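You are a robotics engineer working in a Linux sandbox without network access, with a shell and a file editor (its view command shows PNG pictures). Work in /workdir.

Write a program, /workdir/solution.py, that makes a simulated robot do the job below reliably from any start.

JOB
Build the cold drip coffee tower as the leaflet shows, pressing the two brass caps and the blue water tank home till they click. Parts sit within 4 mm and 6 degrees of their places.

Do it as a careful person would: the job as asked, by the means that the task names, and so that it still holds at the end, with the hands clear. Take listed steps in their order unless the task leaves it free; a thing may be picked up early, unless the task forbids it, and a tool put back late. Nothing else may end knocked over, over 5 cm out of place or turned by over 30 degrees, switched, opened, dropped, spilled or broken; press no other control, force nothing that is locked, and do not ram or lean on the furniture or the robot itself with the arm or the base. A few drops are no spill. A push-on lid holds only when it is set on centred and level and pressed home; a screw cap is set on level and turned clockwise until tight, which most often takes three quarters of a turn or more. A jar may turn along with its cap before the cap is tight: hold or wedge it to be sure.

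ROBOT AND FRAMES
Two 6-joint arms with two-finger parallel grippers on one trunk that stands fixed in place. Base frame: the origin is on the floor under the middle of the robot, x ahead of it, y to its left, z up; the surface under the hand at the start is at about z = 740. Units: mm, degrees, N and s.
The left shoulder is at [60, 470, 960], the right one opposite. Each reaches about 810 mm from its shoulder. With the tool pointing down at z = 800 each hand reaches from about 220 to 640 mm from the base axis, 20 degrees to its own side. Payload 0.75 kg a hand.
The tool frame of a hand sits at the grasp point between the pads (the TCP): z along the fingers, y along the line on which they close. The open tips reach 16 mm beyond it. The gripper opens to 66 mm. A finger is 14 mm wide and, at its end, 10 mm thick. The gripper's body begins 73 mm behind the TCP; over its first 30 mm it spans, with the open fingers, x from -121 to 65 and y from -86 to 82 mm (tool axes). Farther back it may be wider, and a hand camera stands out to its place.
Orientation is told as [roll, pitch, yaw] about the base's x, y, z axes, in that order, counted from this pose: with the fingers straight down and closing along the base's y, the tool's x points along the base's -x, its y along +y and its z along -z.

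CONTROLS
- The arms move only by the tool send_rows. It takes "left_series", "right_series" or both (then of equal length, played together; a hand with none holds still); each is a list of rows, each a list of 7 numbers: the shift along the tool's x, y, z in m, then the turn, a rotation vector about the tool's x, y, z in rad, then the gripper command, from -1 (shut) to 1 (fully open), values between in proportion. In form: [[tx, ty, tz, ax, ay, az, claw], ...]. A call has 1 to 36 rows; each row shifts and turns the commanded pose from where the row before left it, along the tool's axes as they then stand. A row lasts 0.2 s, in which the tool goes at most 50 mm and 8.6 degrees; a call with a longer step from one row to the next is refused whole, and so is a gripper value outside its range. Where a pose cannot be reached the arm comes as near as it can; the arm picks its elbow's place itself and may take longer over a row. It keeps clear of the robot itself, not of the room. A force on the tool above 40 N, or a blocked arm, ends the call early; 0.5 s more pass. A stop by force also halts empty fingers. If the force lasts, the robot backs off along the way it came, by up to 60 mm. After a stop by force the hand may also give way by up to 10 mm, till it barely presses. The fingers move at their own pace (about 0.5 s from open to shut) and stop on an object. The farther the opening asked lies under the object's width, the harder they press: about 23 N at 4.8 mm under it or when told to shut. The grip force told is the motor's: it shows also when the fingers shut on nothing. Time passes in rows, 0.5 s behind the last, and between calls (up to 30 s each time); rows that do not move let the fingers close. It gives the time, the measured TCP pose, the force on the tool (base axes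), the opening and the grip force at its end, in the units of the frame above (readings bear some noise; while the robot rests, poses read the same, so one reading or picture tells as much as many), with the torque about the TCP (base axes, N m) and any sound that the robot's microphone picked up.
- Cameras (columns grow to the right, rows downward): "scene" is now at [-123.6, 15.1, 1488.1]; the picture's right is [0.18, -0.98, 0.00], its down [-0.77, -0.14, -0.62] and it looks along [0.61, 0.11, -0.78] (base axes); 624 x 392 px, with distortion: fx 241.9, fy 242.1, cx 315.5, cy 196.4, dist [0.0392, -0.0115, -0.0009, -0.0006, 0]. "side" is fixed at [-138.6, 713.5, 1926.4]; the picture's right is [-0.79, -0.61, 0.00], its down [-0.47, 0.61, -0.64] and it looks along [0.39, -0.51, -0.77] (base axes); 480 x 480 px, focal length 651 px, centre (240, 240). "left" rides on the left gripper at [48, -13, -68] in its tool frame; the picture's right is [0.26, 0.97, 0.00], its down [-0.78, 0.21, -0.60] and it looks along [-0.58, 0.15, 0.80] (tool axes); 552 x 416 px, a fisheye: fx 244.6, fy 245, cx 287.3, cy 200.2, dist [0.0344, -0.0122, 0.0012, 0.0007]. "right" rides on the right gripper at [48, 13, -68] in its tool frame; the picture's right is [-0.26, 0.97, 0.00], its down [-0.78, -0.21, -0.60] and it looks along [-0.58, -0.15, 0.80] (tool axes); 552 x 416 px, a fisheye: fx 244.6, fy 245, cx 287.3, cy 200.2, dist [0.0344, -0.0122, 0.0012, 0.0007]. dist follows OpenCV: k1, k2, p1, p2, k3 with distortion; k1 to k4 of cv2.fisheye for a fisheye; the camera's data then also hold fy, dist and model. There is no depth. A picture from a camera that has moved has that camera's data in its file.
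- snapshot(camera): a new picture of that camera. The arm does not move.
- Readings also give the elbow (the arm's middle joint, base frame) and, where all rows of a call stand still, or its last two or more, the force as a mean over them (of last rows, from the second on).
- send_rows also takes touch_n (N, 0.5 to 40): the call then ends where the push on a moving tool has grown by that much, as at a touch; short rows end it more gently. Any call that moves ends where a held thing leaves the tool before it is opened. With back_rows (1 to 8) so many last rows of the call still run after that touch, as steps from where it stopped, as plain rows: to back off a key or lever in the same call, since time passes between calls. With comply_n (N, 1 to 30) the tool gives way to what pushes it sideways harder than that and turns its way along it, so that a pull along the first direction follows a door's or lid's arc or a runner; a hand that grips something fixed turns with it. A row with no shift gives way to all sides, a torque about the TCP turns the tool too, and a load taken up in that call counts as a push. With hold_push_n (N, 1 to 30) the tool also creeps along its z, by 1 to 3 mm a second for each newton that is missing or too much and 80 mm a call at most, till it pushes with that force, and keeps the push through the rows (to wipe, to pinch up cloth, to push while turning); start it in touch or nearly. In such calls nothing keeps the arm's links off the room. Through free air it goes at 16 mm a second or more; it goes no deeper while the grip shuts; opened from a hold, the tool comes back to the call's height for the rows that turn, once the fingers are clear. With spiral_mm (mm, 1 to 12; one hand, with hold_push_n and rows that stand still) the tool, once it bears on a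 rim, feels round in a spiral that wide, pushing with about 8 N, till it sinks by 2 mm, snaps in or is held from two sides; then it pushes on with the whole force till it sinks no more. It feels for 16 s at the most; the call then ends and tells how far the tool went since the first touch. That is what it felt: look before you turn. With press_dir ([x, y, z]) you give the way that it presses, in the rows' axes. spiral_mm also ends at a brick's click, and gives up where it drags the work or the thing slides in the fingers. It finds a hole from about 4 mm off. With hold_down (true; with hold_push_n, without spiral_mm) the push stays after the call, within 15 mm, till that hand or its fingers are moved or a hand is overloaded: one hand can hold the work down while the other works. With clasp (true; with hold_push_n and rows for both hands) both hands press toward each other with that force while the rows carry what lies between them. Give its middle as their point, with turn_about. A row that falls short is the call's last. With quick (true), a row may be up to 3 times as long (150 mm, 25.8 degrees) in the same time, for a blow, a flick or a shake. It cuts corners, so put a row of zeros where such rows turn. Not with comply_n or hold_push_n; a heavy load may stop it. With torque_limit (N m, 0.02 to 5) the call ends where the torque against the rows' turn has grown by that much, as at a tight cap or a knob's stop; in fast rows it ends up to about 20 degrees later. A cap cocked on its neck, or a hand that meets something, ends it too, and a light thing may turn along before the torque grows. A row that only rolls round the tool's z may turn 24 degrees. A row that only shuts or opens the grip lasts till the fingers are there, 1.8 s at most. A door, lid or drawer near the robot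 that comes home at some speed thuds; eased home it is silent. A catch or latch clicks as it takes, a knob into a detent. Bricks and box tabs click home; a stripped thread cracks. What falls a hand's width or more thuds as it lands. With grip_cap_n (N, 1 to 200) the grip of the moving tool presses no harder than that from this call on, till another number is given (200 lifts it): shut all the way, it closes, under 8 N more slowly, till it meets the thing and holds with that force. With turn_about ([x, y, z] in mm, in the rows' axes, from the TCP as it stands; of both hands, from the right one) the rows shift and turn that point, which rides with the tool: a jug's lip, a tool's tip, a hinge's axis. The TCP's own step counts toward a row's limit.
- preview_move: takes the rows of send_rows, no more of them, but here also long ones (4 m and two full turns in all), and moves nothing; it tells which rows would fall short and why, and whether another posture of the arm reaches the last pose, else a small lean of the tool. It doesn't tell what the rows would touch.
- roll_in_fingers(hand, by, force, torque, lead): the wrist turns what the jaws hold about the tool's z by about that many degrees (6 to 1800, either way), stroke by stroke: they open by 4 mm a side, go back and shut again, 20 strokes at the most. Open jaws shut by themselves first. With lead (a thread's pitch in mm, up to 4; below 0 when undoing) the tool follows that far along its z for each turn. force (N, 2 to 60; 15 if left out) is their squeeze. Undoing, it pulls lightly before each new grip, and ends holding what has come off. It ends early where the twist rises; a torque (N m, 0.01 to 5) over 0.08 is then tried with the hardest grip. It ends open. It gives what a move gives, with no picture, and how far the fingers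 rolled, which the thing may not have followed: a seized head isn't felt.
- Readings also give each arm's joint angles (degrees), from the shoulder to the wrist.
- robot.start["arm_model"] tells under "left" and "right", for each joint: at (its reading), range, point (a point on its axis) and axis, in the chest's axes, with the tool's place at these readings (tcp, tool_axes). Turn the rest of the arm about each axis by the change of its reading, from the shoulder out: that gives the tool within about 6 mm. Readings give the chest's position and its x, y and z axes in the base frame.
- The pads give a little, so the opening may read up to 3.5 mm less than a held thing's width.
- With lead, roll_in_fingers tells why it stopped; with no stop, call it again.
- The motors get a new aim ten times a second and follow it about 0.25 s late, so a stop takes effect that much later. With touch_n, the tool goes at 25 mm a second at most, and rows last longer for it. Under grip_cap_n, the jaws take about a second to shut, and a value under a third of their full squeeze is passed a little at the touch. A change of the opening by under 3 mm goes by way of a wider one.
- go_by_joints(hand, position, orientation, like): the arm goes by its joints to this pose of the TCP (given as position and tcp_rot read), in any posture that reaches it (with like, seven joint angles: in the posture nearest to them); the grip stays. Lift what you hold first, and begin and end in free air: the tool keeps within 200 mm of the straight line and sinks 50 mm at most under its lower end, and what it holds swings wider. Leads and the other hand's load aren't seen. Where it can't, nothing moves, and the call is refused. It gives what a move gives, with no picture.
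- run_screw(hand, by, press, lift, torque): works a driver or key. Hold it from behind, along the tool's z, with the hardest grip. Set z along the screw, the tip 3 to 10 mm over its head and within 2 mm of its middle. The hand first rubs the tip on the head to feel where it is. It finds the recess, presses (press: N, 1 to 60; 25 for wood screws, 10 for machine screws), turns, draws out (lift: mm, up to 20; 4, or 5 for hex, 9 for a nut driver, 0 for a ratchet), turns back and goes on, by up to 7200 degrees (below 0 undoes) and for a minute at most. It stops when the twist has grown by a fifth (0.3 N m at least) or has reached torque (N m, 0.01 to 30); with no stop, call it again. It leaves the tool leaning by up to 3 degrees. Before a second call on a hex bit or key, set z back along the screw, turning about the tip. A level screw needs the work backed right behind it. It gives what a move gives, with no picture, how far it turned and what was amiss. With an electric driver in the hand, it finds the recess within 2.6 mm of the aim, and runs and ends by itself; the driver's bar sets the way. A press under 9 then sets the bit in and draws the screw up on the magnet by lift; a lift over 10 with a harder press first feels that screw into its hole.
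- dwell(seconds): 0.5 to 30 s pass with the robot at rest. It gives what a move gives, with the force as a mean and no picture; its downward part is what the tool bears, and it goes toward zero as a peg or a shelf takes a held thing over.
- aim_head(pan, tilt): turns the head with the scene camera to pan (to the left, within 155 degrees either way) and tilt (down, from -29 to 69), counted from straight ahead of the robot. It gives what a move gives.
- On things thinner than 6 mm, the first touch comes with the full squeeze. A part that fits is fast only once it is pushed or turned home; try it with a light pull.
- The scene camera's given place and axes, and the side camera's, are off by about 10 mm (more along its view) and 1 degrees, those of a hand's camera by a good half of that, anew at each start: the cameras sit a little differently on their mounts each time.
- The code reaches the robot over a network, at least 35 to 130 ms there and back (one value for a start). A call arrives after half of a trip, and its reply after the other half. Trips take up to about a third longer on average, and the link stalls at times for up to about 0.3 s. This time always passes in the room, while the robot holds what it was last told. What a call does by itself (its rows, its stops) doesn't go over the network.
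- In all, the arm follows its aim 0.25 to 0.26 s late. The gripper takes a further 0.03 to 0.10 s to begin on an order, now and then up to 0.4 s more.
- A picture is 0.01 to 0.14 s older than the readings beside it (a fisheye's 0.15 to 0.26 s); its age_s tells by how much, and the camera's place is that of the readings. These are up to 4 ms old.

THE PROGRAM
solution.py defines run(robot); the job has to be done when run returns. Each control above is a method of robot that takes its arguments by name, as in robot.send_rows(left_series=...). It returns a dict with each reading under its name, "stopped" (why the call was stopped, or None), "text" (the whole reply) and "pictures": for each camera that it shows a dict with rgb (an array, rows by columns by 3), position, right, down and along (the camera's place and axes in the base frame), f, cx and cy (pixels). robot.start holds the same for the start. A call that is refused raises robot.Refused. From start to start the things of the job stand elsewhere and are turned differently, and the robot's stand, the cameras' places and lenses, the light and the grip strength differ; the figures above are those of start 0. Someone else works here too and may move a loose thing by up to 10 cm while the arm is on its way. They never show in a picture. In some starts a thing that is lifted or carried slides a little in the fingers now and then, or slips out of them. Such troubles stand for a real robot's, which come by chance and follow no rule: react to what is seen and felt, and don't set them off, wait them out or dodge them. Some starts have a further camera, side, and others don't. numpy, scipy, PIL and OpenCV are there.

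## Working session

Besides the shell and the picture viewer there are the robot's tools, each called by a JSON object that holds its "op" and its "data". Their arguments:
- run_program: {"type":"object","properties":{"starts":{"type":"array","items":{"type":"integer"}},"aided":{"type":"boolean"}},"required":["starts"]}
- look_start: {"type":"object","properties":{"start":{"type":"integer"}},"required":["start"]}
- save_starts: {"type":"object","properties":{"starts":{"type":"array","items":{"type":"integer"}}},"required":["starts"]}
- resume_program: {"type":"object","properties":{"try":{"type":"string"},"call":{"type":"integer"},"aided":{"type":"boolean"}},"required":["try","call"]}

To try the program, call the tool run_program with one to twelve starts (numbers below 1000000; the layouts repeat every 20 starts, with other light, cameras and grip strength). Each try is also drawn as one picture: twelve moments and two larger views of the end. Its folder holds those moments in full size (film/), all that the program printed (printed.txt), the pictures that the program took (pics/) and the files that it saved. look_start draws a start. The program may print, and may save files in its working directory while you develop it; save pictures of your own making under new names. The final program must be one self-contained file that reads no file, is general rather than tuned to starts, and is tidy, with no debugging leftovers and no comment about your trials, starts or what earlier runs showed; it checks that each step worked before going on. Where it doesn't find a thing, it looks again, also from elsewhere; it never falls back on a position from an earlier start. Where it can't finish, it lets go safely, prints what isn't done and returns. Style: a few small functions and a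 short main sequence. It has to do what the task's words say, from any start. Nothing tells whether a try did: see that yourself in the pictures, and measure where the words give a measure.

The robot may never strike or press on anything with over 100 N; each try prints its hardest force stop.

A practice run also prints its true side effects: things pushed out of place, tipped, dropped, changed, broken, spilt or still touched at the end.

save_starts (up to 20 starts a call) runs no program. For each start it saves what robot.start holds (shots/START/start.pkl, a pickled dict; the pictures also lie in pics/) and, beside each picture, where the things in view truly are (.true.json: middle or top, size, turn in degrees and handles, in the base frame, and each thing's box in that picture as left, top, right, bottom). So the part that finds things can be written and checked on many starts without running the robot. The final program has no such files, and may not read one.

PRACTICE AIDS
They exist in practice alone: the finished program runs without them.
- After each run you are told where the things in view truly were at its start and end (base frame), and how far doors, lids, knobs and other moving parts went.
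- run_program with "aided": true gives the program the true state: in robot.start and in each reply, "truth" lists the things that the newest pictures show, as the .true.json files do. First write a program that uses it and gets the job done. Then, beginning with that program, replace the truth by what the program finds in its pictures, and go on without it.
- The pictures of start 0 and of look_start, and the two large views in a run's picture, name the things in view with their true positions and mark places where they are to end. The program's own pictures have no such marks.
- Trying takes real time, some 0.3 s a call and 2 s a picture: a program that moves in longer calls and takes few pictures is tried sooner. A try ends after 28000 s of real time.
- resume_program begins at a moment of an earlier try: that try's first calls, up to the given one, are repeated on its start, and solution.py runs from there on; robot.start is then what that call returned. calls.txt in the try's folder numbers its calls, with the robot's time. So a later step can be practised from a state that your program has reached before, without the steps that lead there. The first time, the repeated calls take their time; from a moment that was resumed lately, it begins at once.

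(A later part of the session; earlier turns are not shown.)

```bash
cd /workdir; cat src/00_head.py src/10_arm.py
```

```text
"""Builds the cold drip coffee tower with two camera-guided arms.

Lengths are in mm and angles in radians, unless a name says degrees. Poses are 4 x 4 matrices.
"""
import re
from contextlib import suppress
from dataclasses import dataclass
from functools import cache, cached_property, lru_cache
from itertools import product

import cv2
import numpy as np
from numpy.linalg import norm
from scipy.spatial import ConvexHull
from scipy.spatial.transform import Rotation

DEG = np.pi / 180
TABLE = 740.0
UP = np.array([0.0, 0.0, 1.0])
RANDOM = np.random.default_rng(0)


class Trouble(Exception):
    """A step did not work."""


# ---------------------------------------------------------------- poses

def still(shape):
    return np.zeros(shape + (4, 4)) + np.eye(4)


def turn(axis, angle):
    """Pose(s) turned about the x, y or z axis (0, 1, 2)."""
    pose, i, j = still(np.shape(angle)), (axis + 1) % 3, (axis + 2) % 3
    pose[..., i, i] = pose[..., j, j] = np.cos(angle)
    pose[..., j, i] = np.sin(angle)
    pose[..., i, j] = -pose[..., j, i]
    return pose


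def shift(x, y, z):
    """Shifted pose(s)."""
    pose = still(np.broadcast(x, y, z).shape)
    pose[..., 0, 3], pose[..., 1, 3], pose[..., 2, 3] = x, y, z
    return pose


def twist(step):
    """The pose for a shift and a rotation vector."""
    pose = shift(*step[:3])
    pose[:3, :3] = cv2.Rodrigues(np.array(step[3:6], float))[0]
    return pose


def untwist(pose):
    return np.r_[pose[:3, 3], Rotation.from_matrix(pose[:3, :3]).as_rotvec()]


def adjoint(pose):
    """Carries a small twist from a pose's own axes to its parent's."""
    axes = pose[:3, :3]
    return np.block([[axes, np.cross(pose[:3, 3], axes.T).T], [np.zeros((3, 3)), axes]])


def inverse(pose):
    return np.linalg.inv(pose)


def apply(pose, points):
    """One point, or rows of points, moved by pose(s)."""
    if np.ndim(points) == 1:
        return pose[..., :3, :3] @ points + pose[..., :3, 3]
    return (pose[..., :3, :3] @ np.swapaxes(points, -1, -2) + pose[..., :3, 3:]).swapaxes(-1, -2)


def yaw_of(pose):
    return np.arctan2(pose[1, 0], pose[0, 0])


def lean_of(pose):
    return np.arccos(np.clip(pose[2, 2], -1, 1))


def spread(mm, degrees):
    """Standard deviations of a twist, each given as one number or three."""
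    return np.r_[np.broadcast_to(mm, 3), np.broadcast_to(degrees, 3) * DEG]


TOOL_DOWN = turn(1, np.pi)
SMALL_TWISTS = np.array([twist(step) for step in 1e-4 * np.eye(7, 6)])


# ---------------------------------------------------------------- arms

UPPER_ARM, UPPER_BEND, FOREARM, HAND = np.hypot(300, 60), np.arctan2(60, 300), 300.0, 199.75
LOWEST = np.array([-170, -98, 22, -172, 4, -172]) * DEG
HIGHEST = np.array([170, 70, 172, 172, 122, 172]) * DEG
OPEN = 66.0
BACKLASH = np.array([0.17, 0.12, 0.17, 0.0, 0.10, 0.18]) * DEG
FRICTION = np.array([0.18, 1.1, 0.4, 0.15, 0.26, 0.2]) * DEG
DROOP = np.array([0.0, 0.28, 0.12, 0.6, 0.4, 0.0]) * DEG  # of the motors, for each 100 mm of lever
RUN_UP = np.array([0.5, 0.6, 0.7, 1.0, 1.0, 1.0]) * DEG
STIFFNESS = np.array([60, 110, 150, 10, 37, 10])  # N m for a radian
SHOULDER = np.arange(6) == 1
COARSENESS = np.array([700, 1e5, 1e5, 45, 45, 30])  # how badly each joint serves for small sideways moves
WANDER = spread(1.5, 0.25)  # what the calibration leaves unexplained
ROW_UNITS = np.array([1e-3, 1e-3, 1e-3, 1, 1, 1])


def told_pose(position, degrees):
    """A tool's pose from its position and its roll, pitch and yaw, as the robot tells them."""
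    pose = shift(*position)
    pose[:3, :3] = Rotation.from_euler("xyz", degrees, degrees=True).as_matrix()
    return pose @ TOOL_DOWN


class Link:
    """Calls the robot's controls, passes the readings on to the arms and keeps the sounds that the replies tell of."""

    def __init__(self, robot):
        self.robot, self.start, self.arms, self.sounds = robot, robot.start, [], []

    def call(self, control, **arguments):
        try:
            reply = getattr(self.robot, control)(**arguments)
        except self.robot.Refused as refusal:
            raise Trouble(f"a move was refused: {refusal}") from None
        self.sounds += re.findall(r"snap|pop", " ".join(re.findall(r"heard:.*", reply["text"])))
        for arm in self.arms:
            arm.note(reply)
        return reply

    def clicked(self, heard):
        """Whether, after so many sounds, something has clicked home and not popped off again."""
        return self.sounds[heard:][-1:] == ["snap"]

    def picture(self, camera):
        return Picture(self.robot.snapshot(camera=camera)["pictures"][camera])


class Arm:
    """One arm: its geometry, where it truly is, and moves that allow for its joints' friction and play."""

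    def __init__(self, link, name, belief):
        self.link, self.name, self.belief = link, name, belief
        side = 1 if name == "right" else -1
        self.signs = np.array([side, 1, 1, side, 1, side])
        self.shoulder = np.add(link.start["chest position"], link.start["arm_model"][name]["point"][1])
        self.offset = np.zeros(6)       # true joint angles less their readings
        self.sag = np.zeros(6)          # how the links bend, for each 100 mm of lever
        self.ways = np.ones(6)          # which way each joint moved last
        self.trim = np.zeros((2, 6))    # learnt part of the command's lead, going down and going up
        self.offset_slot = belief.add(self.offset.__iadd__, np.array([2.2, 1.5, 1.5, 3.5, 2.2, 3.5]) * DEG)
        self.sag_slot = belief.add(self.sag.__iadd__, np.array([0, 0.15, 0.15, 0.2, 0.2, 0]) * DEG)
        self.hand = Node(belief, self, deviations=WANDER)
        self.grip, self.read = OPEN, np.zeros(6)
        self.note(link.start)
        self.command, self.sent, self.anchored = self.read.copy(), self.tool(self.read), False
        view = link.start["pictures"][name]
        self.picture, camera = Picture(view), shift(*view["position"])
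        camera[:3, :3] = Rotation.from_matrix(np.c_[view["right"], view["down"], view["along"]]).as_matrix()
        self.camera = Node(belief, self.hand, inverse(self.tool(self.read)) @ camera, spread(4, 0.7))

    def frames(self, q):
        """Poses of the shoulder, elbow, wrist and tool for joint angles (..., 6)."""
        q = np.moveaxis(np.asarray(q), -1, 0)
        shoulder = shift(*self.shoulder) @ turn(2, q[0]) @ turn(1, q[1])
        elbow = shoulder @ shift(60, 0, 300) @ turn(1, q[2] - np.pi / 2)
        wrist = elbow @ shift(FOREARM, 0, 0) @ turn(0, q[3]) @ turn(1, q[4])
        return shoulder, elbow, wrist, wrist @ turn(0, q[5]) @ shift(HAND, 0, 0) @ turn(1, np.pi / 2)

    def tool(self, q):
        return self.frames(q)[3]

    def jacobian(self, q):
        """Tool motion, in the tool's own axes, for each joint."""
        step = inverse(self.tool(q)) @ self.tool(q + 1e-5 * np.eye(6))
        return np.c_[step[:, :3, 3], step[:, 2, 1], step[:, 0, 2], step[:, 1, 0]].T / 1e-5

    def solve(self, hand):
        """True joint angles for hand pose(s), elbow up and wrist bent down; NaN where out of reach."""
        tool = hand @ inverse(self.hand.local)
        to = tool[..., :3, 3] - HAND * tool[..., :3, 2] - self.shoulder
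        span = norm(to, axis=-1)
        with np.errstate(invalid="ignore"):
            bend = np.arccos((span ** 2 - UPPER_ARM ** 2 - FOREARM ** 2) / (2 * UPPER_ARM * FOREARM))
        lean = np.arccos(to[..., 2] / span) - np.arctan2(FOREARM * np.sin(bend), UPPER_ARM + FOREARM * np.cos(bend))
        waist = np.arctan2(to[..., 1], to[..., 0])
        w = turn(1, np.pi / 2 - lean - bend) @ turn(2, -waist) @ tool @ turn(1, -np.pi / 2)
        roll, spin = np.arctan2(w[..., 1, 0], -w[..., 2, 0]), np.arctan2(w[..., 0, 1], w[..., 0, 2])
        pitch = np.arccos(np.clip(w[..., 0, 0], -1, 1))
        q = np.stack([waist, lean - UPPER_BEND, bend + UPPER_BEND, roll, pitch, spin], -1)
        return np.where(((q - self.offset > LOWEST) & (q - self.offset < HIGHEST)).all(-1, keepdims=True), q, np.nan)

    def levers(self, q):
        """The lever of the hand's weight about each joint, in units of 100 mm."""
        heights = (self.tool(q + 1e-5 * np.eye(7, 6)) @ [0, 0, -110, 1])[:, 2]
        return (heights[:6] - heights[6]) / 1e-3

    def bend(self, q):
        """True joint angles less their readings, play aside."""
        return self.offset - self.sag * self.levers(q)

    @property
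    def q(self):
        return self.read + self.bend(self.read) - self.ways * BACKLASH

    def pose(self):
        return self.tool(self.q)

    def jaws(self):
        return [(fingers(self.opening), self.hand.pose())]

    def body(self):
        """The shapes of the hand, the forearm and the upper arm, with their poses."""
        shoulder, elbow, _, _ = self.frames(self.q)
        return [(fingers(self.opening) + PALM, self.hand.pose()), (TUBE, elbow @ turn(1, np.pi / 2)), (TUBE, shoulder @ turn(1, UPPER_BEND))]

    def slopes(self):
        slopes = np.zeros((6, len(self.belief.cov)))
        slopes[:, self.offset_slot] = adjoint(self.pose()) @ self.jacobian(self.q)
        slopes[:, self.sag_slot] = -slopes[:, self.offset_slot] * self.levers(self.read)
        return slopes

    def note(self, reply):
        """Takes in the readings of a reply."""
        name = self.name
        q = np.radians(reply[name + "_joint angles"])[[0, 1, 3, 4, 5, 6]] * self.signs
        told, weight = told_pose(reply[name + "_position"], reply[name + "_tcp_rot"]), np.array([1 / 200] * 3 + [1] * 3)
        jacobian, miss = self.jacobian(q) * weight[:, None], untwist(inverse(self.tool(q)) @ told) * weight
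        q = q + np.linalg.solve(jacobian.T @ jacobian + np.eye(6), jacobian.T @ miss)
        moved = norm(q - self.read) / DEG
        keep = np.exp(-(moved / 60) ** 2 - min(moved, 3) / 150)
        self.hand.local = twist(keep * untwist(self.hand.local))
        self.belief.fade(self.hand.slot, keep, np.diag(np.sqrt(1 - keep ** 2) * WANDER))
        self.read, self.opening, self.force = q, reply[name + "_opening"], np.array(reply[name + "_force"])

    def reading(self, q, ways):
        """What the joints read when they have come to these true angles, moving those ways."""
        return q - self.bend(q - self.offset) + ways * BACKLASH

    def aim(self, q, ways):
        """The command that brings the joints to these true angles, moving those ways."""
        read = self.reading(q, ways)
        return read + DROOP * self.levers(read) + ways * FRICTION + (1 - ways) / 2 * self.trim[0] + (1 + ways) / 2 * self.trim[1]

    def anchor(self):
        """Gives the motors a known aim close to where they stand. That may be refused near the other arm."""
        self.command, self.anchored = np.clip(self.read + DROOP * self.levers(self.read), LOWEST, HIGHEST), False
        self.sent, like = self.tool(self.command), np.degrees(self.command * self.signs)
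        position = self.sent[:3, 3].round(1)
        orientation = Rotation.from_matrix((self.sent @ TOOL_DOWN)[:3, :3]).as_euler("xyz", degrees=True).round(1)
        with suppress(Trouble):
            self.link.call("go_by_joints", hand=self.name, position=position.tolist(), orientation=orientation.tolist(),
                           like=np.insert(like, 2, 0).tolist())
            self.sent, self.anchored = told_pose(position, orientation), True

    def row(self, pose):
        """The row that takes the motors' aim on to a pose. Rows count to four decimals; the next one makes up the rest."""
        row = (untwist(inverse(self.sent) @ pose) * ROW_UNITS).round(4)
        self.sent = self.sent @ twist(row / ROW_UNITS)
        return [*row, 2 * self.grip / OPEN - 1]

    def send(self, commands):
        """Plays commanded joint angles as rows."""
        rows = []
        for command in commands:
            poses = self.tool(np.linspace(self.command, command, 11))
            steps = np.array([untwist(step) for step in inverse(poses[:-1]) @ poses[1:]])
            count = int(max(norm(steps[:, :3], axis=1).max() / 4.2, norm(steps[:, 3:], axis=1).max() / (0.75 * DEG))) + 1
            rows += [self.row(pose) for pose in self.tool(np.linspace(self.command, command, count + 1)[1:])]
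            self.command = command
        for first in range(0, len(rows), 36):
            reply = self.link.call("send_rows", **{self.name + "_series": rows[first:first + 36]})
            if reply["stopped"] or "out of reach" in reply["text"]:
                self.anchor()
                raise Trouble(reply["stopped"] or "the hand fell short")

    def follow(self, path, joints=True):
        """Moves some joints through true angles, one a row, leading each by its friction."""
        here, commands = self.q, []
        for q in path:
            moving = np.abs(q - here) > 0.04 * DEG
            ways = np.where(moving, np.sign(q - here), self.ways)
            if (ways != self.ways)[1:3].any():
                commands.append(self.aim(here, 0.9 * ways + 0.1 * self.ways))
            here, self.ways = np.where(moving, q, here), ways
            commands.append(self.aim(here, ways))
        self.send(np.where(joints, commands, self.command))

    def swing(self, angle):
        """Turns the shoulder alone, so that the hand keeps to its arc however the joint sticks and slips."""
        angles = np.linspace(0, angle, int(abs(angle) / (0.3 * DEG)) + 2)[1:]
        self.follow(self.q + np.outer(angles, SHOULDER), SHOULDER)

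    def nudge(self, points, moves):
        """Moves points that ride on the hand a little sideways, mainly by the wrist."""
        moved = apply(self.tool(self.q + 1e-5 * np.eye(7, 6)) @ inverse(self.pose()), points)[..., :2].reshape(7, -1)
        slopes = (moved[:6] - moved[6]).T / 1e-5
        step = np.linalg.solve(slopes.T @ slopes + np.diag(COARSENESS ** 2), slopes.T @ moves[:, :2].ravel())
        joints = np.abs(step * slopes).max(0) > 0.22
        self.arrive(self.q + step * joints, self.ways, [], joints)
        self.ease(joints)

    def line(self, goal, step):
        """Joint angles along the straight line from the hand to a pose."""
        start = self.hand.pose()
        whole = untwist(inverse(start) @ goal)
        count = int(max(norm(whole[:3]), 100 * norm(whole[3:])) / step) + 1
        path = self.solve(np.array([start @ twist(whole * (k + 1) / count) for k in range(count)]))
        if np.isnan(path).any():
            raise Trouble("the way is out of reach")
        return path

    def poise(self, pose, onward, path=()):
        """Comes to a pose with every joint already moving the way that it must go on."""
        q, further = self.solve(pose), self.solve(onward)
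        if np.isnan(q + further).any():
            raise Trouble("the place is out of reach")
        self.arrive(q, np.where(np.abs(further - q) > 0.15 * DEG, np.sign(further - q), self.ways), path)

    def arrive(self, q, ways, path, joints=True):
        """Ends a path at these true angles, after a short run-up those ways."""
        back = q - ways * RUN_UP * joints
        self.follow([*path, back, back, (back + q) / 2, q, q], joints)
        self.learn(q, joints)

    def learn(self, q, joints=True):
        """Corrects the commands' lead by what the joints have missed these true angles."""
        miss = np.clip(self.reading(q, self.ways) - self.read, -DEG / 2, DEG / 2)
        self.trim[(self.ways > 0).astype(int), np.arange(6)] += 0.5 * miss * joints

    def lift(self, kind):
        """Takes the hand straight up or, at the end of its reach, up on the shoulder's arc."""
        ends = np.array([self.hand.pose(), raised(kind, self.hand.pose())])
        if np.isnan(self.solve(ends)).any():
            self.swing(-np.ptp(ends[:, 2, 3]) / norm(ends[0, :2, 3] - self.shoulder[:2]))
        else:
            self.follow(self.line(ends[1], 6))

    def ease(self, joints=True):
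        """Takes back the lead by which some joints were moved, so that their friction holds them still."""
        self.send([self.command - self.ways * FRICTION * joints])

    def relax(self):
        """Takes any push off the hand."""
        self.send([self.read + DROOP * self.levers(self.read)])

    def set_grip(self, opening):
        self.grip = opening
        self.send([self.command])

    def lean_on(self, force, rows=4):
        """Commands that raise the push at the hand, by a force in the base frame, without moving it aside."""
        torques = self.jacobian(self.q)[:3].T @ self.pose()[:3, :3].T @ force / 1000
        return list(np.linspace(self.command, self.command + torques / STIFFNESS, rows + 1)[1:])
```

```bash
cd /workdir; cat src/50_job.py
```

```text
# ---------------------------------------------------------------- building the tower

# The leaflet's order: the part, its foot's height above the table, what it rests on, and how far along the base.
STEPS = [(BEAKER, 20, BASE, 0), (DARK_POST, 20, BASE, 72), (DARK_POST, 20, BASE, -72), (DARK_SHELF, 112, DARK_POST, 0),
         (FUNNEL, 103, DARK_SHELF, 0), (FILTER, 126, FUNNEL, 0), (DISH, 156, FUNNEL, 0),
         (PALE_POST, 121, DARK_POST, 72), (PALE_POST, 121, DARK_POST, -72), (PALE_SHELF, 201, PALE_POST, 0),
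         (CAP, 210, PALE_POST, 72), (CAP, 210, PALE_POST, -72), (NOZZLE, 191, PALE_SHELF, 0), (TANK, 215, NOZZLE, 0),
         (LID, 280, TANK, 0)]


class Site:
    """A part's place in the tower, on one support or across two, as they are now believed to stand."""

    def __init__(self, bench, kind, height, under, along):
        self.height, self.along, self.drop = height, along, 21 if kind is FILTER else 0
        self.supports = [thing for thing in bench.things if thing.kind is under and thing.placed
                         and along * (inverse(bench.base.pose()) @ thing.pose())[0, 3] > -100]

    def points(self):
        return np.array([apply(thing.pose(), [0 if thing.kind.round else self.along, 0, TABLE + self.height - thing.pose()[2, 3]])
                         for thing in self.supports])

    def pose(self):
        points = self.points()
        return shift(*np.mean(points, 0)) @ turn(2, np.arctan2(*(points[-1] - points[0])[1::-1]))


def around(bench, thing):
    """What the hand must keep clear of while it handles a thing; it may reach into the funnel with the filter."""
    return bench.obstacles(thing, *[other for other in bench.things if thing.kind is FILTER and other.kind is FUNNEL and other.placed])


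def has_hold(arm, kind):
    return arm.grip == 0 and abs(arm.opening + 1 - kind.width) < 3.5


def come_over(bench, thing, carry):
    """Lines the open hand up above a thing, and returns the pose for gripping it."""
    arm, planned = carry.arm, thing.pose() @ carry.grip
    for _ in range(5):
        thing.waver(1)
        thing.lost = not bench.look(arm, thing).good
        grasp = thing.pose() @ carry.grip
        if thing.lost or norm((grasp - planned)[:3, 3]) > 12:
            raise Trouble("it is not where it was")
        miss = untwist(inverse(arm.hand.pose()) @ raised(thing.kind, grasp))
        if abs(miss[1]) < 1 and norm(miss[:3]) < 2.5 and norm(miss[3:]) < 1.2 * DEG:
            break
        arm.poise(raised(thing.kind, grasp), grasp)
    return grasp


def grip(bench, thing, carry):
    arm, kind = carry.arm, thing.kind
    bench.park(bench.other(arm))
    arm.grip, grasp = room_for(kind), thing.pose() @ carry.grip
    bench.travel(arm, raised(kind, grasp), grasp)
    for leeway in (4, 4.5, 5):
        path = arm.line(come_over(bench, thing, carry), 6)
        arm.follow(path)
        arm.learn(path[-1])
        bench.look(arm, thing)
        grasp = thing.pose() @ carry.grip
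        if norm((grasp - arm.hand.pose())[:3, 3]) < leeway:
            break
        arm.lift(kind)
        arm.poise(raised(kind, grasp), grasp)
    else:
        raise Trouble("the hand did not come down on it")
    arm.set_grip(0)
    if not has_hold(arm, kind):
        raise Trouble("the fingers did not get hold of it")
    thing.grasp(arm)


def take(bench, thing, carry):
    grip(bench, thing, carry)
    carry.arm.lift(thing.kind)
    bench.look(carry.arm, thing)


def press_home(arm, heard):
    """Presses a little harder each time, till a new click or till the thing must be home."""
    for _ in range(9):
        if arm.link.clicked(heard) or arm.force[2] > 22 or norm(arm.force) > 30:
            return
        arm.send(arm.lean_on(-2.5 * UP))


class Setting:
    """Sets a held thing into a site or on a spot, lets go of it and checks that it sits there."""

    def __init__(self, bench, thing, goal):
        self.bench, self.thing, self.kind, self.goal = bench, thing, thing.kind, goal
        self.arm = next(arm for arm in bench.arms if thing.parent is arm.hand)
        self.watcher, self.snaps = bench.other(self.arm), self.kind in (CAP, TANK) and goal.supports
        self.spin, self.aside, self.lead, self.heard = np.eye(4), np.eye(4), 0, len(bench.link.sounds)
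        costs = visit_costs(self.arm, self.kind, self.place() @ spins(self.kind) @ inverse(thing.local), around(bench, thing))
        if not np.isfinite(costs.min()):
            raise Trouble("the hand has no room there")
        self.spin = spins(self.kind)[costs.argmin()]
        self.pivot = shift(*self.arm.shoulder) @ turn(2, self.arm.solve(self.place() @ inverse(thing.local))[0])
        self.lever, _, level = (inverse(self.pivot) @ self.place())[:3, 3]
        self.swings = abs(level) < 35  # level with the shoulder, that joint alone moves the thing straight up and down

    def place(self):
        """Where the thing is aimed at. A shelf whose posts stand too near or too far apart favours its leading end."""
        spare = norm(np.diff(self.goal.points(), axis=0)) - 144 if self.lead else 0
        return shift(0, 0, self.goal.drop) @ self.goal.pose() @ self.spin @ self.aside @ shift(self.lead * spare / 2, 0, 0)

    def rise(self, height):
        """The move that takes the thing from its place to a height on its way in."""
        plumb = self.kind.entry / 2 if self.swings else height
        return self.pivot @ turn(1, (plumb - height) / self.lever) @ inverse(self.pivot) @ shift(0, 0, plumb)

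    def hand(self, height):
        return self.rise(height) @ self.place() @ inverse(self.thing.local)

    def off(self):
        """The thing's height above its place, and how it lies off its way in."""
        height = (self.thing.pose() - self.place())[2, 3]
        return shift(0, 0, height) @ inverse(self.rise(height) @ self.place()) @ self.thing.pose()

    def glance(self, slack=0.4):
        if not has_hold(self.arm, self.kind):
            raise Trouble("it has slipped out")
        self.thing.waver(slack)
        self.bench.look(self.arm, self.thing)

    def sight(self):
        self.glance()
        self.bench.look(self.watcher, self.thing)

    def change_view(self):
        """Takes the other hand's camera round to look across the last line of sight."""
        with suppress(Trouble):
            self.bench.watch(self.watcher, self.thing, [shift(0, 0, height) @ self.place() for height in (0, self.kind.entry + 10)],
                             130, [self.eye], [(PALM, self.hand(0)), (PALM, raised(self.kind, self.hand(0)))])
        self.eye = self.watcher.camera.pose()[:3, 3]
        self.sight()

    def unsettle(self):
        """Allows for a touch that has moved the supports and the hand."""
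        self.arm.hand.loosen(spread(0.7, 0.1))
        for support in self.goal.supports:
            if support is not self.bench.base:
                support.shake(0.4, 0.1)

    def holes(self):
        return np.outer([1, -1], [0 if self.kind.round else 72, 0, 0])

    def ends(self):
        """How far the thing's two ends are from their places."""
        return apply(self.off(), self.holes()) - self.holes()

    def misfit(self):
        """By how much the thing would miss the mouth of its place, if it went straight down."""
        return norm(self.ends()[:, :2], axis=1).max() + max(lean_of(self.off()) / DEG - 1, 0)

    def clicked(self):
        return self.bench.link.clicked(self.heard)

    def line_up(self):
        hover = self.kind.entry + (9 if self.swings else 5)
        for _ in range(4):
            for _ in range(3):
                if self.misfit() < (1.8 if self.swings else 0.7) and abs(self.off()[2, 3] - hover) < 4:
                    break
                self.arm.poise(self.hand(hover), shift(0, 0, -hover) @ self.hand(hover))
                if self.swings:
                    self.arm.ease()
            if self.swings:
                self.refine()
            self.sight()
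            if self.misfit() < (0.6 if self.lead else 0.9):
                return

    def refine(self):
        for _ in range(6):
            if norm(self.ends()[:, :2], axis=1).max() < (0.45 if self.lead else 0.6):
                return
            self.arm.nudge(apply(self.thing.pose(), self.holes()), -self.ends() @ self.place()[:3, :3].T)

    def lower(self, height):
        fall = self.off()[2, 3] - height
        if self.swings:
            self.arm.swing(fall / self.lever)
        else:
            self.arm.follow(self.arm.line(shift(0, 0, -fall) @ self.arm.hand.pose(), 2.5))

    def enter(self):
        """Tries the thing gently in the mouth of its place."""
        self.lower(max(self.kind.entry - 8, 5 if self.snaps else -2))
        self.glance()
        return self.ends()[:, 2].max() < self.kind.entry - 3

    def seat(self):
        self.lower(-3)
        if self.snaps:
            press_home(self.arm, self.heard)
        self.glance(1.5 if self.lead else 0.8)
        return self.ends()[:, 2].max() < (4 if self.goal.supports else 8) or self.clicked()

    def work_in(self):
        """Where only one end of a shelf has passed its post's ledge, eases the other, lines it up and lowers it again."""
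        for _ in range(2):
            if not self.lead or self.ends()[:, 2].min() > 5:
                return False
            self.lead = np.sign(self.ends()[:, 2] @ [1, -1])
            self.lower(self.off()[2, 3] + 4)
            self.arm.relax()
            self.unsettle()
            self.sight()
            self.refine()
            if self.seat():
                return True
        return False

    def insert(self):
        """Lines the thing up and lowers it. Where it catches on a rim, lifts it out and tries a little to one side."""
        for attempt in range(12):
            aside = 0.3 * np.sqrt(max(attempt - 1, 0)) * np.exp(2.4j * attempt)
            self.aside = shift(aside.real, aside.imag, 0)
            self.lead = 0.7 * (-1) ** attempt if self.kind is PALE_SHELF and self.goal.supports else 0
            self.line_up()
            if self.enter() and (self.seat() or self.work_in()):
                return
            self.lower(self.kind.entry + 15)
            self.unsettle()
            self.change_view()
        raise Trouble("it does not go in")

    def let_go(self):
        bench, arm, thing = self.bench, self.arm, self.thing
        arm.relax()
        arm.set_grip(self.kind.width + 5 if self.kind is FILTER else room_for(self.kind))
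        thing.rest(bench.base if self.goal.supports else None, shift(0, 0, -self.goal.drop - self.off()[2, 3]) @ thing.pose(), 1.5, 0.9)
        arm.lift(self.kind)

    def check(self):
        bench, thing = self.bench, self.thing
        fits = [bench.look(arm, thing) for arm in (self.arm, self.watcher)]
        thing.lost = not (self.clicked() or any(fit.good for fit in fits))
        if thing.lost:
            raise Trouble("it did not stay there")
        if self.goal.supports:
            if not self.clicked() and (self.misfit() > 7 or abs(self.off()[2, 3] + self.goal.drop) > 3 + 0.3 * self.kind.entry):
                raise Trouble("it does not sit right")
            thing.rest(bench.base, self.goal.pose() @ self.spin, 0.7, 0.2)
            thing.placed = True

    def run(self):
        self.unsettle()
        self.bench.travel(self.arm, self.hand(self.kind.entry + 25), self.hand(0))
        self.thing.waver(1)
        self.eye = self.arm.camera.pose()[:3, 3]
        for _ in range(1 if self.kind.round or not self.goal.supports else 2):
            self.change_view()
        self.insert()
        self.let_go()
        self.check()


def put_aside(bench, thing):
    spots = free_spots(bench.arms, thing.kind, bench.table, bench.obstacles(thing))
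    for drop, spot in product((0, 5, 15), spots + [Spot(thing.origin)] * int(lean_of(thing.origin) < 5 * DEG)):
        try:
            setting = Setting(bench, thing, Spot(spot.place, drop))
        except Trouble:
            continue
        return setting.run()
    raise Trouble("there is nowhere to put it down")


def recover(bench, thing, arm):
    """After a mishap: gets the hand clear and empty."""
    for _ in range(4):
        try:
            if not (thing.parent is arm.hand and has_hold(arm, thing.kind)):
                arm.set_grip(max(room_for(thing.kind), arm.grip))
                if thing.parent is arm.hand:
                    thing.put(None, shift(*thing.pose()[:2, 3], TABLE))
                    thing.lost = True
            with suppress(Trouble):
                arm.lift(thing.kind)
            if thing.parent is arm.hand:
                bench.look(arm, thing)
                bench.park(bench.other(arm))
                put_aside(bench, thing)
            return
        except Trouble as mishap:
            print(f"{thing.kind.name}: {mishap}")
    raise Trouble(f"the {thing.kind.name} could not be put down")


def bring(bench, things, plan):
    """Carries one of some like things as plan(thing) says, starting over after each mishap. Returns the thing."""
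    for _ in range(7):
        for thing in things:
            if thing.lost:
                bench.search(thing)
        thing, carry = min(((thing, plan(thing)) for thing in things), key=lambda pair: pair[1].cost)
        if not carry.arm:
            uncover(bench, thing)
            continue
        try:
            take(bench, thing, carry)
            Setting(bench, thing, carry.goal).run()
            return thing
        except Trouble as mishap:
            print(f"{thing.kind.name}: {mishap}")
            recover(bench, thing, carry.arm)
    raise Trouble(f"the {things[0].kind.name} could not be brought to its place")


def fit_part(bench, kind, site):
    def plan(thing):
        direct = plan_carry(bench.arms, kind, thing.pose(), site, around(bench, thing))
        if direct.cost < 14:
            return direct
        relay = plan_relay(bench.arms, kind, thing.pose(), site, bench.table, around(bench, thing))
        relay.cost += 10
        return min(direct, relay, key=lambda carry: carry.cost)

    things = [thing for thing in bench.things if thing.kind is kind and not thing.placed]
    for _ in range(4):
        things = [bring(bench, things, plan)]
        if things[0].placed:
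            return
    raise Trouble(f"the {kind.name} could not be brought to its place")


def press_again(bench, thing):
    """Grips a part where it sits in the tower, and presses it home."""
    pose = thing.pose()
    carry = plan_carry(bench.arms, thing.kind, pose, Spot(pose), around(bench, thing))
    if not carry.arm:
        raise Trouble("it is out of reach")
    try:
        grip(bench, thing, carry)
        press_home(carry.arm, len(bench.link.sounds))
    finally:
        carry.arm.relax()
        carry.arm.set_grip(room_for(thing.kind))
        thing.rest(bench.base, pose, 0.7, 0.2)
        carry.arm.lift(thing.kind)


def count_clicks(bench):
    """Where a click is missing, or a part was heard to pop off, presses all that must click once more."""
    things, sounds = [thing for thing in bench.things if thing.placed and thing.kind in (CAP, TANK)], bench.link.sounds
    if sounds.count("snap") - sounds.count("pop") >= len(things):
        return
    for thing in things:
        try:
            press_again(bench, thing)
        except Trouble as mishap:
            print(f"A {thing.kind.name} may not be home: {mishap}.")
    sounds[:] = ["snap"] * len(things)


def grip_cost(bench, thing, obstacles):
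    holds, costs = grips(thing.kind, apply(thing.pose(), [0, 0, thing.kind.pinch])[2] - TABLE)
    return min((costs + carry_costs(arm, thing.kind, thing.pose(), holds, obstacles)[0]).min() for arm in bench.arms)


def loose_parts(bench):
    return [thing for thing in bench.things if thing.kind not in FIXTURES and not thing.placed]


def foreseen(bench, thing):
    """The obstacles, with the tower as it will stand by the time a thing is needed."""
    needed = max(k for k, step in enumerate(STEPS) if step[0] is thing.kind)
    return bench.obstacles(thing) + [(kind.shape, bench.base.pose() @ shift(along, 0, height)) for kind, height, _, along in STEPS[:needed]]


def move_aside(bench, thing):
    def plan(thing):
        carries = [plan_carry(bench.arms, thing.kind, thing.pose(), spot, bench.obstacles(thing))
                   for spot in free_spots(bench.arms, thing.kind, bench.table, foreseen(bench, thing))]
        return min(carries, key=lambda carry: carry.cost, default=Carry(np.inf))

    bring(bench, [thing], plan)


def uncover(bench, thing):
    """Moves aside the loose part that keeps the hands from a thing. If there is none, the thing must be sought anew."""
    near = [other for other in loose_parts(bench) if other is not thing and norm((other.pose() - thing.pose())[:3, 3]) < 200]
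    costs = [grip_cost(bench, thing, bench.obstacles(thing, other)) + grip_cost(bench, other, bench.obstacles(other)) for other in near]
    if np.isfinite(costs).any() and grip_cost(bench, thing, bench.obstacles(thing)) > min(costs):
        move_aside(bench, near[np.argmin(costs)])
    else:
        thing.lost = True


def make_room(bench):
    """Moves aside each part that the tower will have put out of the hands' reach by the time it is needed."""
    for thing in loose_parts(bench):
        if (thing.kind not in (BEAKER, DARK_POST, DARK_SHELF)
                and grip_cost(bench, thing, foreseen(bench, thing)) > max(grip_cost(bench, thing, bench.obstacles(thing)) + 4, 12)):
            move_aside(bench, thing)


def leave(bench):
    """Puts down whatever is still held, and takes both hands clear."""
    for arm in bench.arms:
        for thing in bench.held(arm):
            with suppress(Trouble):
                recover(bench, thing, arm)
    for arm in bench.arms * 2:
        with suppress(Trouble):
            bench.park(arm)


def run(robot):
    bench, steps = Bench(robot), list(STEPS)
    try:
        bench.survey()
        make_room(bench)
        while steps:
            fit_part(bench, steps[0][0], Site(bench, *steps[0]))
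            steps.pop(0)
            count_clicks(bench)
    except Trouble as trouble:
        print(f"Not done: {', '.join(step[0].name for step in steps)} ({trouble}).")
    leave(bench)
```

```bash
cd /workdir; cat src/30_plan.py src/15_kinds.py
```

```text
# ---------------------------------------------------------------- planning

def gaps(points, obstacles, most=40):
    """How far each set of points (sets, points, 3) stays from the table, the robot's platform, the walls and the obstacles."""
    x, y, z = np.ascontiguousarray(np.moveaxis(points, -1, 0), np.float32)
    mounts = np.maximum(np.sqrt((x - 60) ** 2 + (abs(y) - 470) ** 2) - 90, z - 1020)
    gap = np.minimum(np.minimum(mounts, np.maximum(x - 172, z - 840)).min(1), most)
    low, high = (np.array([end(values, 1) for values in (x, y, z)]).T for end in (np.min, np.max))
    gap = np.min([gap, low[:, 2] - TABLE, 890 - high[:, 0], 610 - high[:, 1], 610 + low[:, 1]], 0)
    for shape, pose in obstacles:
        corners = np.float32(apply(pose, shape.corners))
        least, greatest = corners.min(0) - most, corners.max(0) + most
        near = np.flatnonzero(((low < greatest) & (high > least)).all(1) & (gap > -5))
        sets, which = np.nonzero(np.all([(values[near] > a) & (values[near] < b) for values, a, b in zip((x, y, z), least, greatest)], 0))
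        if len(sets):
            own = apply(np.float32(inverse(pose)), points[near[sets], which])
            np.minimum.at(gap, near[sets], np.min([hull.heights(own).max(0) for hull in shape.hulls], 0).astype(gap.dtype))
    return gap


def hand_points(opening):
    return HAND_SKIN + np.outer(HAND_SPREAD * opening, [0, 1, 0])


def room_for(kind):
    """The opening that passes round a thing."""
    return min(kind.width + 22, OPEN)


def strain(q):
    """How awkward joint angles are: outstretched, near a limit or the wrist's singular point, or twisted."""
    spare = np.minimum((q - LOWEST) / DEG - [4, 4, 3, 4, 3, 4], (HIGHEST - q) / DEG - [4, 0.8, 4, 4, 4, 4])
    near = np.maximum(1 - spare / [16, 10, 28, 16, 16, 16], 0)
    cost = 5 * (near ** 2).sum(-1) + (q[..., 3] / (90 * DEG)) ** 2 + (q[..., 5] / (150 * DEG)) ** 2
    return np.where((spare > 0).all(-1), cost, np.inf)


def grips(kind, headroom):
    """The ways to hold a kind so high above the table, as hand poses in its own axes, and a cost for each."""
    tilts = np.arange(-kind.tilts[1], kind.tilts[1] + 1, 3 if kind.round else 7)
    tilts, leans = np.array(list(product(tilts, [0] if kind.round else [-16, -8, 0, 8, 16]))).T
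    depths = min(kind.depth, headroom - 2.5) + kind.width / 2 * np.abs(np.sin(leans * DEG))
    poses = shift(0, 0, kind.pinch) @ turn(0, leans * DEG) @ turn(1, -tilts * DEG) @ TOOL_DOWN @ shift(-2, 0, depths - 16)
    return poses, ((tilts - 15) / 40) ** 2 + (leans / 10) ** 2


def spins(kind):
    return turn(2, np.arange(0, 360, 10 if kind.round else 180) * DEG)


def raised(kind, hand):
    """The hand lifted till its open fingers are clear of the thing, or the held thing is clear of its place."""
    return shift(0, 0, max(min(kind.height - kind.pinch, 20) + kind.depth, kind.entry) + 18) @ hand


def visit_costs(arm, kind, hands, obstacles):
    """What it costs to take or leave a thing with the hand at each pose: infinite where it can't be done."""
    stations = np.stack([hands, raised(kind, hands)], -3)
    q = arm.solve(stations)
    costs = strain(q - arm.offset).mean(-1) + (np.ptp(q[..., 3], axis=-1) / (20 * DEG)) ** 2
    costs = np.where(np.isnan(costs), np.inf, costs)
    able = np.isfinite(costs)
    if able.any():
        poses, points = np.float32(stations[able].reshape(-1, 4, 4)), np.float32(hand_points(room_for(kind)))
        tips, rest = (gaps(apply(poses, points[some]), obstacles, 20) for some in (points[:, 2] > -20, points[:, 2] <= -20))
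        forearm = gaps(apply(np.float32(arm.frames(q[able].reshape(-1, 6))[1]), np.float32(FOREARM_SKIN)), obstacles, 26)
        gap = np.min([tips + 4, rest, forearm - 6], 0).reshape(-1, 2).min(1)
        costs[able] += np.where(gap > 4, (np.maximum(20 - gap, 0) / 7) ** 2, np.inf)
    return costs


@dataclass
class Spot:
    """A place on the bare table."""
    place: np.ndarray
    drop: float = 0
    supports: tuple = ()

    def pose(self):
        return self.place


@dataclass
class Carry:
    """A way to take a thing somewhere: the arm, its hand's pose in the thing's axes, and the thing's goal."""
    cost: float
    arm: Arm = None
    grip: np.ndarray = None
    goal: Spot = None


def carry_costs(arm, kind, pose, holds, obstacles):
    """The least cost of each hold at a pose of the thing, and the turn about its axis that gives it."""
    hands = pose @ spins(kind) @ holds[:, None]
    costs = visit_costs(arm, kind, hands, obstacles)
    if lean_of(pose) > 20 * DEG:
        costs += (hands[..., 2, 1] / 0.1) ** 2
    return costs.min(1), spins(kind)[costs.argmin(1)]


def plan_carry(arms, kind, start, goal, obstacles):
    """The cheapest way for one of the arms to carry a thing from a pose to a goal."""
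    end, best = shift(0, 0, goal.drop) @ goal.pose(), Carry(np.inf)
    holds, costs = grips(kind, min(apply(pose, [0, 0, kind.pinch])[2] for pose in (start, end)) - TABLE)
    for arm in arms:
        taking, spin = carry_costs(arm, kind, start, holds, obstacles)
        able = np.flatnonzero(costs + taking < best.cost)
        if len(able):
            total = (costs + taking)[able] + carry_costs(arm, kind, end, holds[able], obstacles)[0]
            if total.min() < best.cost:
                best = Carry(total.min(), arm, (spin @ holds)[able[total.argmin()]], goal)
    return best


def free_spots(arms, kind, table, obstacles):
    """A few spots on the table with room for a kind, those that both arms reach best first."""
    places, radius = np.array(list(product(range(300, 600, 15), range(-330, 331, 15), [TABLE + 100])), float), 55 if kind.round else 100
    ring = [(r * np.cos(a), r * np.sin(a), z) for r, a, z in product(np.linspace(10, radius, 4), np.arange(16) * np.pi / 8, (6, 28))]
    free = gaps(places[:, None] + ring, [(shape, shift(0, 0, 100) @ pose) for shape, pose in obstacles])
    far = np.max([norm(places[:, :2] - arm.shoulder[:2], axis=1) for arm in arms], 0)
    merit, spots = np.where((free > 0) & within(table, places, radius), np.minimum(free, 25) * 3 - far, -np.inf), []
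    while len(spots) < 5 and np.isfinite(merit.max()):
        place = places[merit.argmax()]
        merit[norm(places - place, axis=1) < 70] = -np.inf
        spots += [Spot(shift(place[0], place[1], TABLE) @ turn(2, yaw * DEG)) for yaw in ([0] if kind.round else [0, 45, 90, 135])]
    return spots


def plan_relay(arms, kind, start, goal, table, obstacles):
    """The first of two carries that take a thing to its goal by way of a free spot on the table."""
    best = Carry(np.inf)
    for spot in free_spots(arms, kind, table, obstacles):
        first = plan_carry(arms, kind, start, spot, obstacles)
        if first.cost < best.cost:
            first.cost += plan_carry(arms, kind, spot.pose(), goal, obstacles).cost
            best = min(best, first, key=lambda carry: carry.cost)
    return best


def unseen(arm, hand, points, screens):
    """The share of the points that the camera would not see, with the hand at a pose."""
    camera = hand @ arm.camera.local
    covered = [hidden(apply(inverse(pose), points), apply(inverse(pose), camera[:3, 3]), shape, grow)
               for shape, pose, grow in [(fingers(OPEN), hand, 2)] + [(*screen, 0) for screen in screens]]
    return np.any([~arm.picture.shows(arm.picture.project(apply(inverse(camera), points))), *covered], 0).mean()


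def plan_view(arm, points, span, obstacles, screens, eyes):
    """A pose of the hand from which its camera sees the points from about a span away, and from another side than eyes."""
    middle = points.mean(0)
    turns, dips, spans, aims = np.array(list(product(np.arange(-180, 180, 12), (0, 10, 20, 35, 50, 65), (130, 160, 200, 250, 320, 400), (68, 80, 92)))).T
    hands = (shift(*middle) @ turn(2, turns * DEG) @ turn(1, dips * DEG) @ shift(-spans, 0, 0) @ turn(1, -aims * DEG) @ TOOL_DOWN
             @ shift(*-arm.camera.local[:3, 3]))
    costs = strain(arm.solve(hands) - arm.offset) + np.abs(spans - span) / 30 + ((dips - 10) / 30) ** 2 + (aims - 68) / 50
    for eye in eyes:
        costs += 6 * np.cos(turns * DEG - np.arctan2(*(middle - eye)[1::-1])) ** 2
    able, best = np.flatnonzero(np.isfinite(costs)), (np.inf, None)
    gap = gaps(body_points(arm, arm.solve(hands[able]), np.zeros((0, 3))), obstacles)
    costs[able] += np.where(gap > 18, (40 - gap) / 5, np.inf)
    for k in np.argsort(costs):
        if costs[k] < best[0]:
            best = min(best, (costs[k] + 15 * unseen(arm, hands[k], points, screens), hands[k]), key=lambda pair: pair[0])
    if best[1] is None:
        raise Trouble("there is no place to look from")
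    return best[1]


def body_points(arm, path, load):
    """Points on the hand, its load and the forearm, for each set of joint angles."""
    _, elbow, _, tool = arm.frames(path)
    return np.float32(np.concatenate([apply(tool, np.vstack([hand_points(arm.grip), load])), apply(elbow, FOREARM_SKIN)], 1))


def paced(arm, stops, step):
    """Joint angles through the stops, so that the hand goes about a step at a time, and gently at the ends."""
    fine = np.vstack([np.linspace(a, b, 20) for a, b in zip(stops, stops[1:])])
    lengths = np.maximum(norm(np.diff(arm.tool(fine)[:, :3, 3], axis=0), axis=1), 280 * np.abs(np.diff(fine, axis=0)).max(1))
    along = np.r_[0, np.cumsum(lengths)]
    share = np.linspace(0, 1, int(1.3 * along[-1] / step) + 3)[1:]
    share -= 0.45 * np.sin(2 * np.pi * share) / (2 * np.pi)
    return np.array([np.interp(share * along[-1], along, angles) for angles in fine.T]).T


def plan_route(arm, goal, load, obstacles):
    """Joint angles that bring the hand and its load to a pose, well clear of everything."""
    ends = np.array([arm.hand.pose(), goal])
    first, last = arm.q, arm.solve(goal)
    if np.isnan(last).any():
        raise Trouble("the place is out of reach")
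    least = min(gaps(body_points(arm, np.array([first, last]), load), obstacles).min() - 3, 10)
    best = (np.inf, None)
    for attempt in range(200):
        inward = (arm.shoulder - ends[:, :3, 3]) * [1, 1, 0]
        moves = (RANDOM.uniform(0, 1, (2, 1)) * UP + RANDOM.uniform(-0.1, 0.7, (2, 1)) * inward / norm(inward, axis=1, keepdims=True)
                 + RANDOM.normal(0, 0.1, (2, 3))) * min(30 * attempt, 250)
        stops = np.array([first, *arm.solve(shift(*moves.T) @ ends), last]) if attempt else np.array([first, last])
        stops = stops[~np.isnan(stops).any(1)]
        path = paced(arm, stops, 20)
        gap = gaps(body_points(arm, path, load), obstacles)
        crowding = np.sum((np.maximum(35 - gap, 0) / 10) ** 2)
        if gap.min() > least and len(path) / 3 + crowding < best[0]:
            best = (len(path) / 3 + crowding, stops)
        if best[1] is not None and (attempt > 25 or gap.min() > 35):
            return paced(arm, best[1], 32)
    raise Trouble("there is no clear way")
# ---------------------------------------------------------------- the things on the table

@lru_cache(8)
def fingers(opening):
    """Both fingers, in the tool's axes."""
    shape = Shape()
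    for side in (1, -1):
        tip, waist, knuckle, root = (
            [(x, side * (opening / 2 + y), z) for x, y in ((far, inner), (near, inner), (near, outer), (far, outer))]
            for far, near, inner, outer, z in ((-3, 7, 0, 1.6, 16), (-14, 13.4, 3.15, 15.9, -16),
                                               (-20, 24, 4.5, 23, -33), (-33, 24, 6, 30, -72)))
        edges = ((tip[0], tip[1]), *list(zip(tip, waist))[:3])
        shape += Shape((Hull(tip + waist), Hull(waist + knuckle + root)), edges)
    return shape


PALM = (block((-25, 25), (-86, 86), (-107, -73)) + block((25, 66), (-35, 35), (-102, -66))
        + block((-125, -25), (-30, 30), (-140, -95)) + lathe((38, -235), (38, -107)))
TUBE = lathe((38, 0), (38, 330))


def hand_skin():
    """Points on the hand, and by how much of the opening each moves along y."""
    finger = [[(x, y, z) for x in xs for y in ys] for xs, ys, z in (
        ((-6, 8), (0, 8), 16), ((-14, 14), (2, 16), -16), ((-20, 24), (4, 23), -33), ((-33, 24), (6, 30), -72))]
    finger = np.vstack([Hull(low + high).skin(step) for low, high, step in zip(finger, finger[1:], (6, 9, 11))])
    body = np.vstack([hull.skin(14) for hull in PALM.hulls])
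    return np.vstack([finger, finger * [1, -1, 1], body]), np.repeat([0.5, -0.5, 0], [len(finger), len(finger), len(body)])


HAND_SKIN, HAND_SPREAD = hand_skin()
FOREARM_SKIN = apply(turn(1, np.pi / 2), TUBE.hulls[0].skin(20))


@dataclass(eq=False)
class Kind:
    """A kind of thing: how it looks, and how it is handled."""
    name: str
    shape: Shape
    tint: tuple             # logs of red to green, blue to green and green, against the table's; and their spread
    width: float = 0        # between the fingers
    pinch: float = 0        # height of the grip
    depth: float = 8        # how far the fingertips pass that height
    entry: float = 0        # how deep it goes into its place
    tilts: tuple = (0, 70)  # of the hand from the thing's axis, in degrees
    lifts: tuple = (0,)     # heights above the table at which it may be found
    round: bool = True
    clear: bool = False

    def __post_init__(self):
        self.corners = self.shape.corners
        self.height, self.size = self.corners[:, 2].max(), int(np.ptp(self.corners, axis=0).max())
        self.middle = (self.corners.min(0) + self.corners.max(0)) / 2
        self.faint = 0.22 if self.clear else 0.32  # the least edge support for taking it as found


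def shelf(hole):
    return slab(180, 56, 0, 9) + rings((5.5, 9), x=72) + rings((5.5, 9), x=-72) + rings((hole, 9))


def marks(radius, *heights):
    return rings(*((radius + 0.1, z + side) for z in heights for side in (-0.6, 0.6)))


DARK = ((0.28, -0.18, -0.8), (0.06, 0.08, 0.22))
PALE = ((0.14, -0.28, 0.0), (0.04, 0.06, 0.17))
BRASS = ((0.23, -0.72, -0.18), (0.06, 0.17, 0.35))
WHITE = ((0.0, -0.01, 0.38), (0.03, 0.03, 0.13))
STEEL = ((0.0, 0.02, 0.0), (0.03, 0.03, 0.5))
GLASS = ((-0.01, 0.01, 0.06), (0.03, 0.03, 0.15))
AMBER = ((0.17, -0.16, -0.1), (0.06, 0.08, 0.15))
BLUE = ((-0.14, 0.11, 0.0), (0.05, 0.04, 0.15))
PRINT = ((0.03, -0.04, 0.15), (0.06, 0.08, 0.35))

PIN = ((4.4, 20), (4.4, 37.7))
BASE = Kind("base", slab(200, 110, 4, 8.5) + slab(194.6, 104.6, 8.5, 20) + lathe(*PIN, x=72) + lathe(*PIN, x=-72)
            + lathe((34, 20), (34, 26.6)) + rings((30.1, 26.6)), DARK, lifts=(4,), round=False)
BEAKER = Kind("beaker", lathe((28, 0), (28, 70)) + rings((25.7, 70)) + marks(28, 25, 45, 65.1), GLASS, 56, 52, 10, 7, clear=True)
DARK_POST = Kind("dark post", lathe((10.4, 0), (10.4, 92), (4.6, 92), (4.6, 117), (3.3, 119)), DARK,
                 21, 70, 12, 18, (0, 85), (0, 12))
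PALE_POST = Kind("pale post", lathe((10.4, 0), (10.4, 80), (4.6, 80), (4.6, 89), (3.45, 89), (3.45, 98.5), (2.1, 100)), PALE,
                 21, 60, 12, 18, (0, 85), (0, 12))
DARK_SHELF = Kind("dark shelf", shelf(18.5), DARK, 56, 4.5, 7, 27, lifts=(0, 14), round=False)
PALE_SHELF = Kind("pale shelf", shelf(10.5), PALE, 56, 4.5, 7, 20, lifts=(0, 14), round=False)
FUNNEL = Kind("funnel", lathe((15.8, 0), (17.7, 2.6), (17.7, 18), (26, 18), (26, 60)) + rings((22.6, 60)), AMBER,
              52, 45, 10, 18, clear=True)
FILTER = Kind("filter", lathe((21.5, 0), (21.5, 2.5), (2.9, 2.5), (2.9, 15), (5.9, 15), (5.9, 26.4), (4.8, 28)), STEEL,
              12, 23, 5.5, 16, (0, 30))
DISH = Kind("dish", lathe((20.7, 0), (21.8, 2), (21.8, 7), (27.5, 7), (27.5, 17)), WHITE, 55, 13, 6, 7)
CAP = Kind("cap", lathe((11, 0), (11, 12), (9.6, 16.3), (4.8, 20)), BRASS, 22, 10.5, 5, 11)
NOZZLE = Kind("nozzle", lathe((1.8, 0), (1.8, 8.5), (9.4, 8.5), (9.4, 18.5), (17.6, 18.5), (17.6, 34)) + rings((11.2, 34)), BRASS,
              36, 28, 6, 10)
TANK = Kind("tank", lathe((9, 0), (9, 11.5), (24.5, 11.5), (29, 19), (29, 72)) + rings((26.4, 72)) + marks(29, 36.2, 56.2), BLUE,
            58, 50, 10, 12, clear=True)
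LID = Kind("lid", lathe((22.7, 0), (22.7, 7.8), (29, 7.8), (29, 12.8), (8.4, 12.8), (8.4, 24.2), (7.2, 26)), DARK, 17.5, 21, 5, 8)
EASEL = prism([(-214, 0, 0), (214, 0, 0), (214, 143, 260), (-214, 143, 260)], [(-214, 160, 0), (214, 160, 0), (214, 150, 260), (-214, 150, 260)])
LEAFLET = Kind("leaflet", Shape(EASEL.hulls, EASEL.edges[:4]), PRINT, round=False)
STAND = Kind("stand", slab(171, 60, 0, 22.5), WHITE, round=False)
RACK = Kind("rack", slab(230, 50, 0, 12), WHITE, round=False)
RAILS = Kind("rails", block((-52, -38), (-86, 86), (0, 14)) + block((38, 52), (-86, 86), (0, 14)) + slab(76, 14, 0, 9),
             ((0.19, -0.27, -0.3), (0.05, 0.07, 0.25)), round=False)

FIXTURES = [LEAFLET, STAND, RACK, RAILS]
PARTS = [LEAFLET, DARK_SHELF, PALE_SHELF, RAILS, STAND, DARK_POST, DARK_POST, PALE_POST, PALE_POST, RACK,
         DISH, LID, NOZZLE, CAP, CAP, FUNNEL, TANK, FILTER, BEAKER]
```

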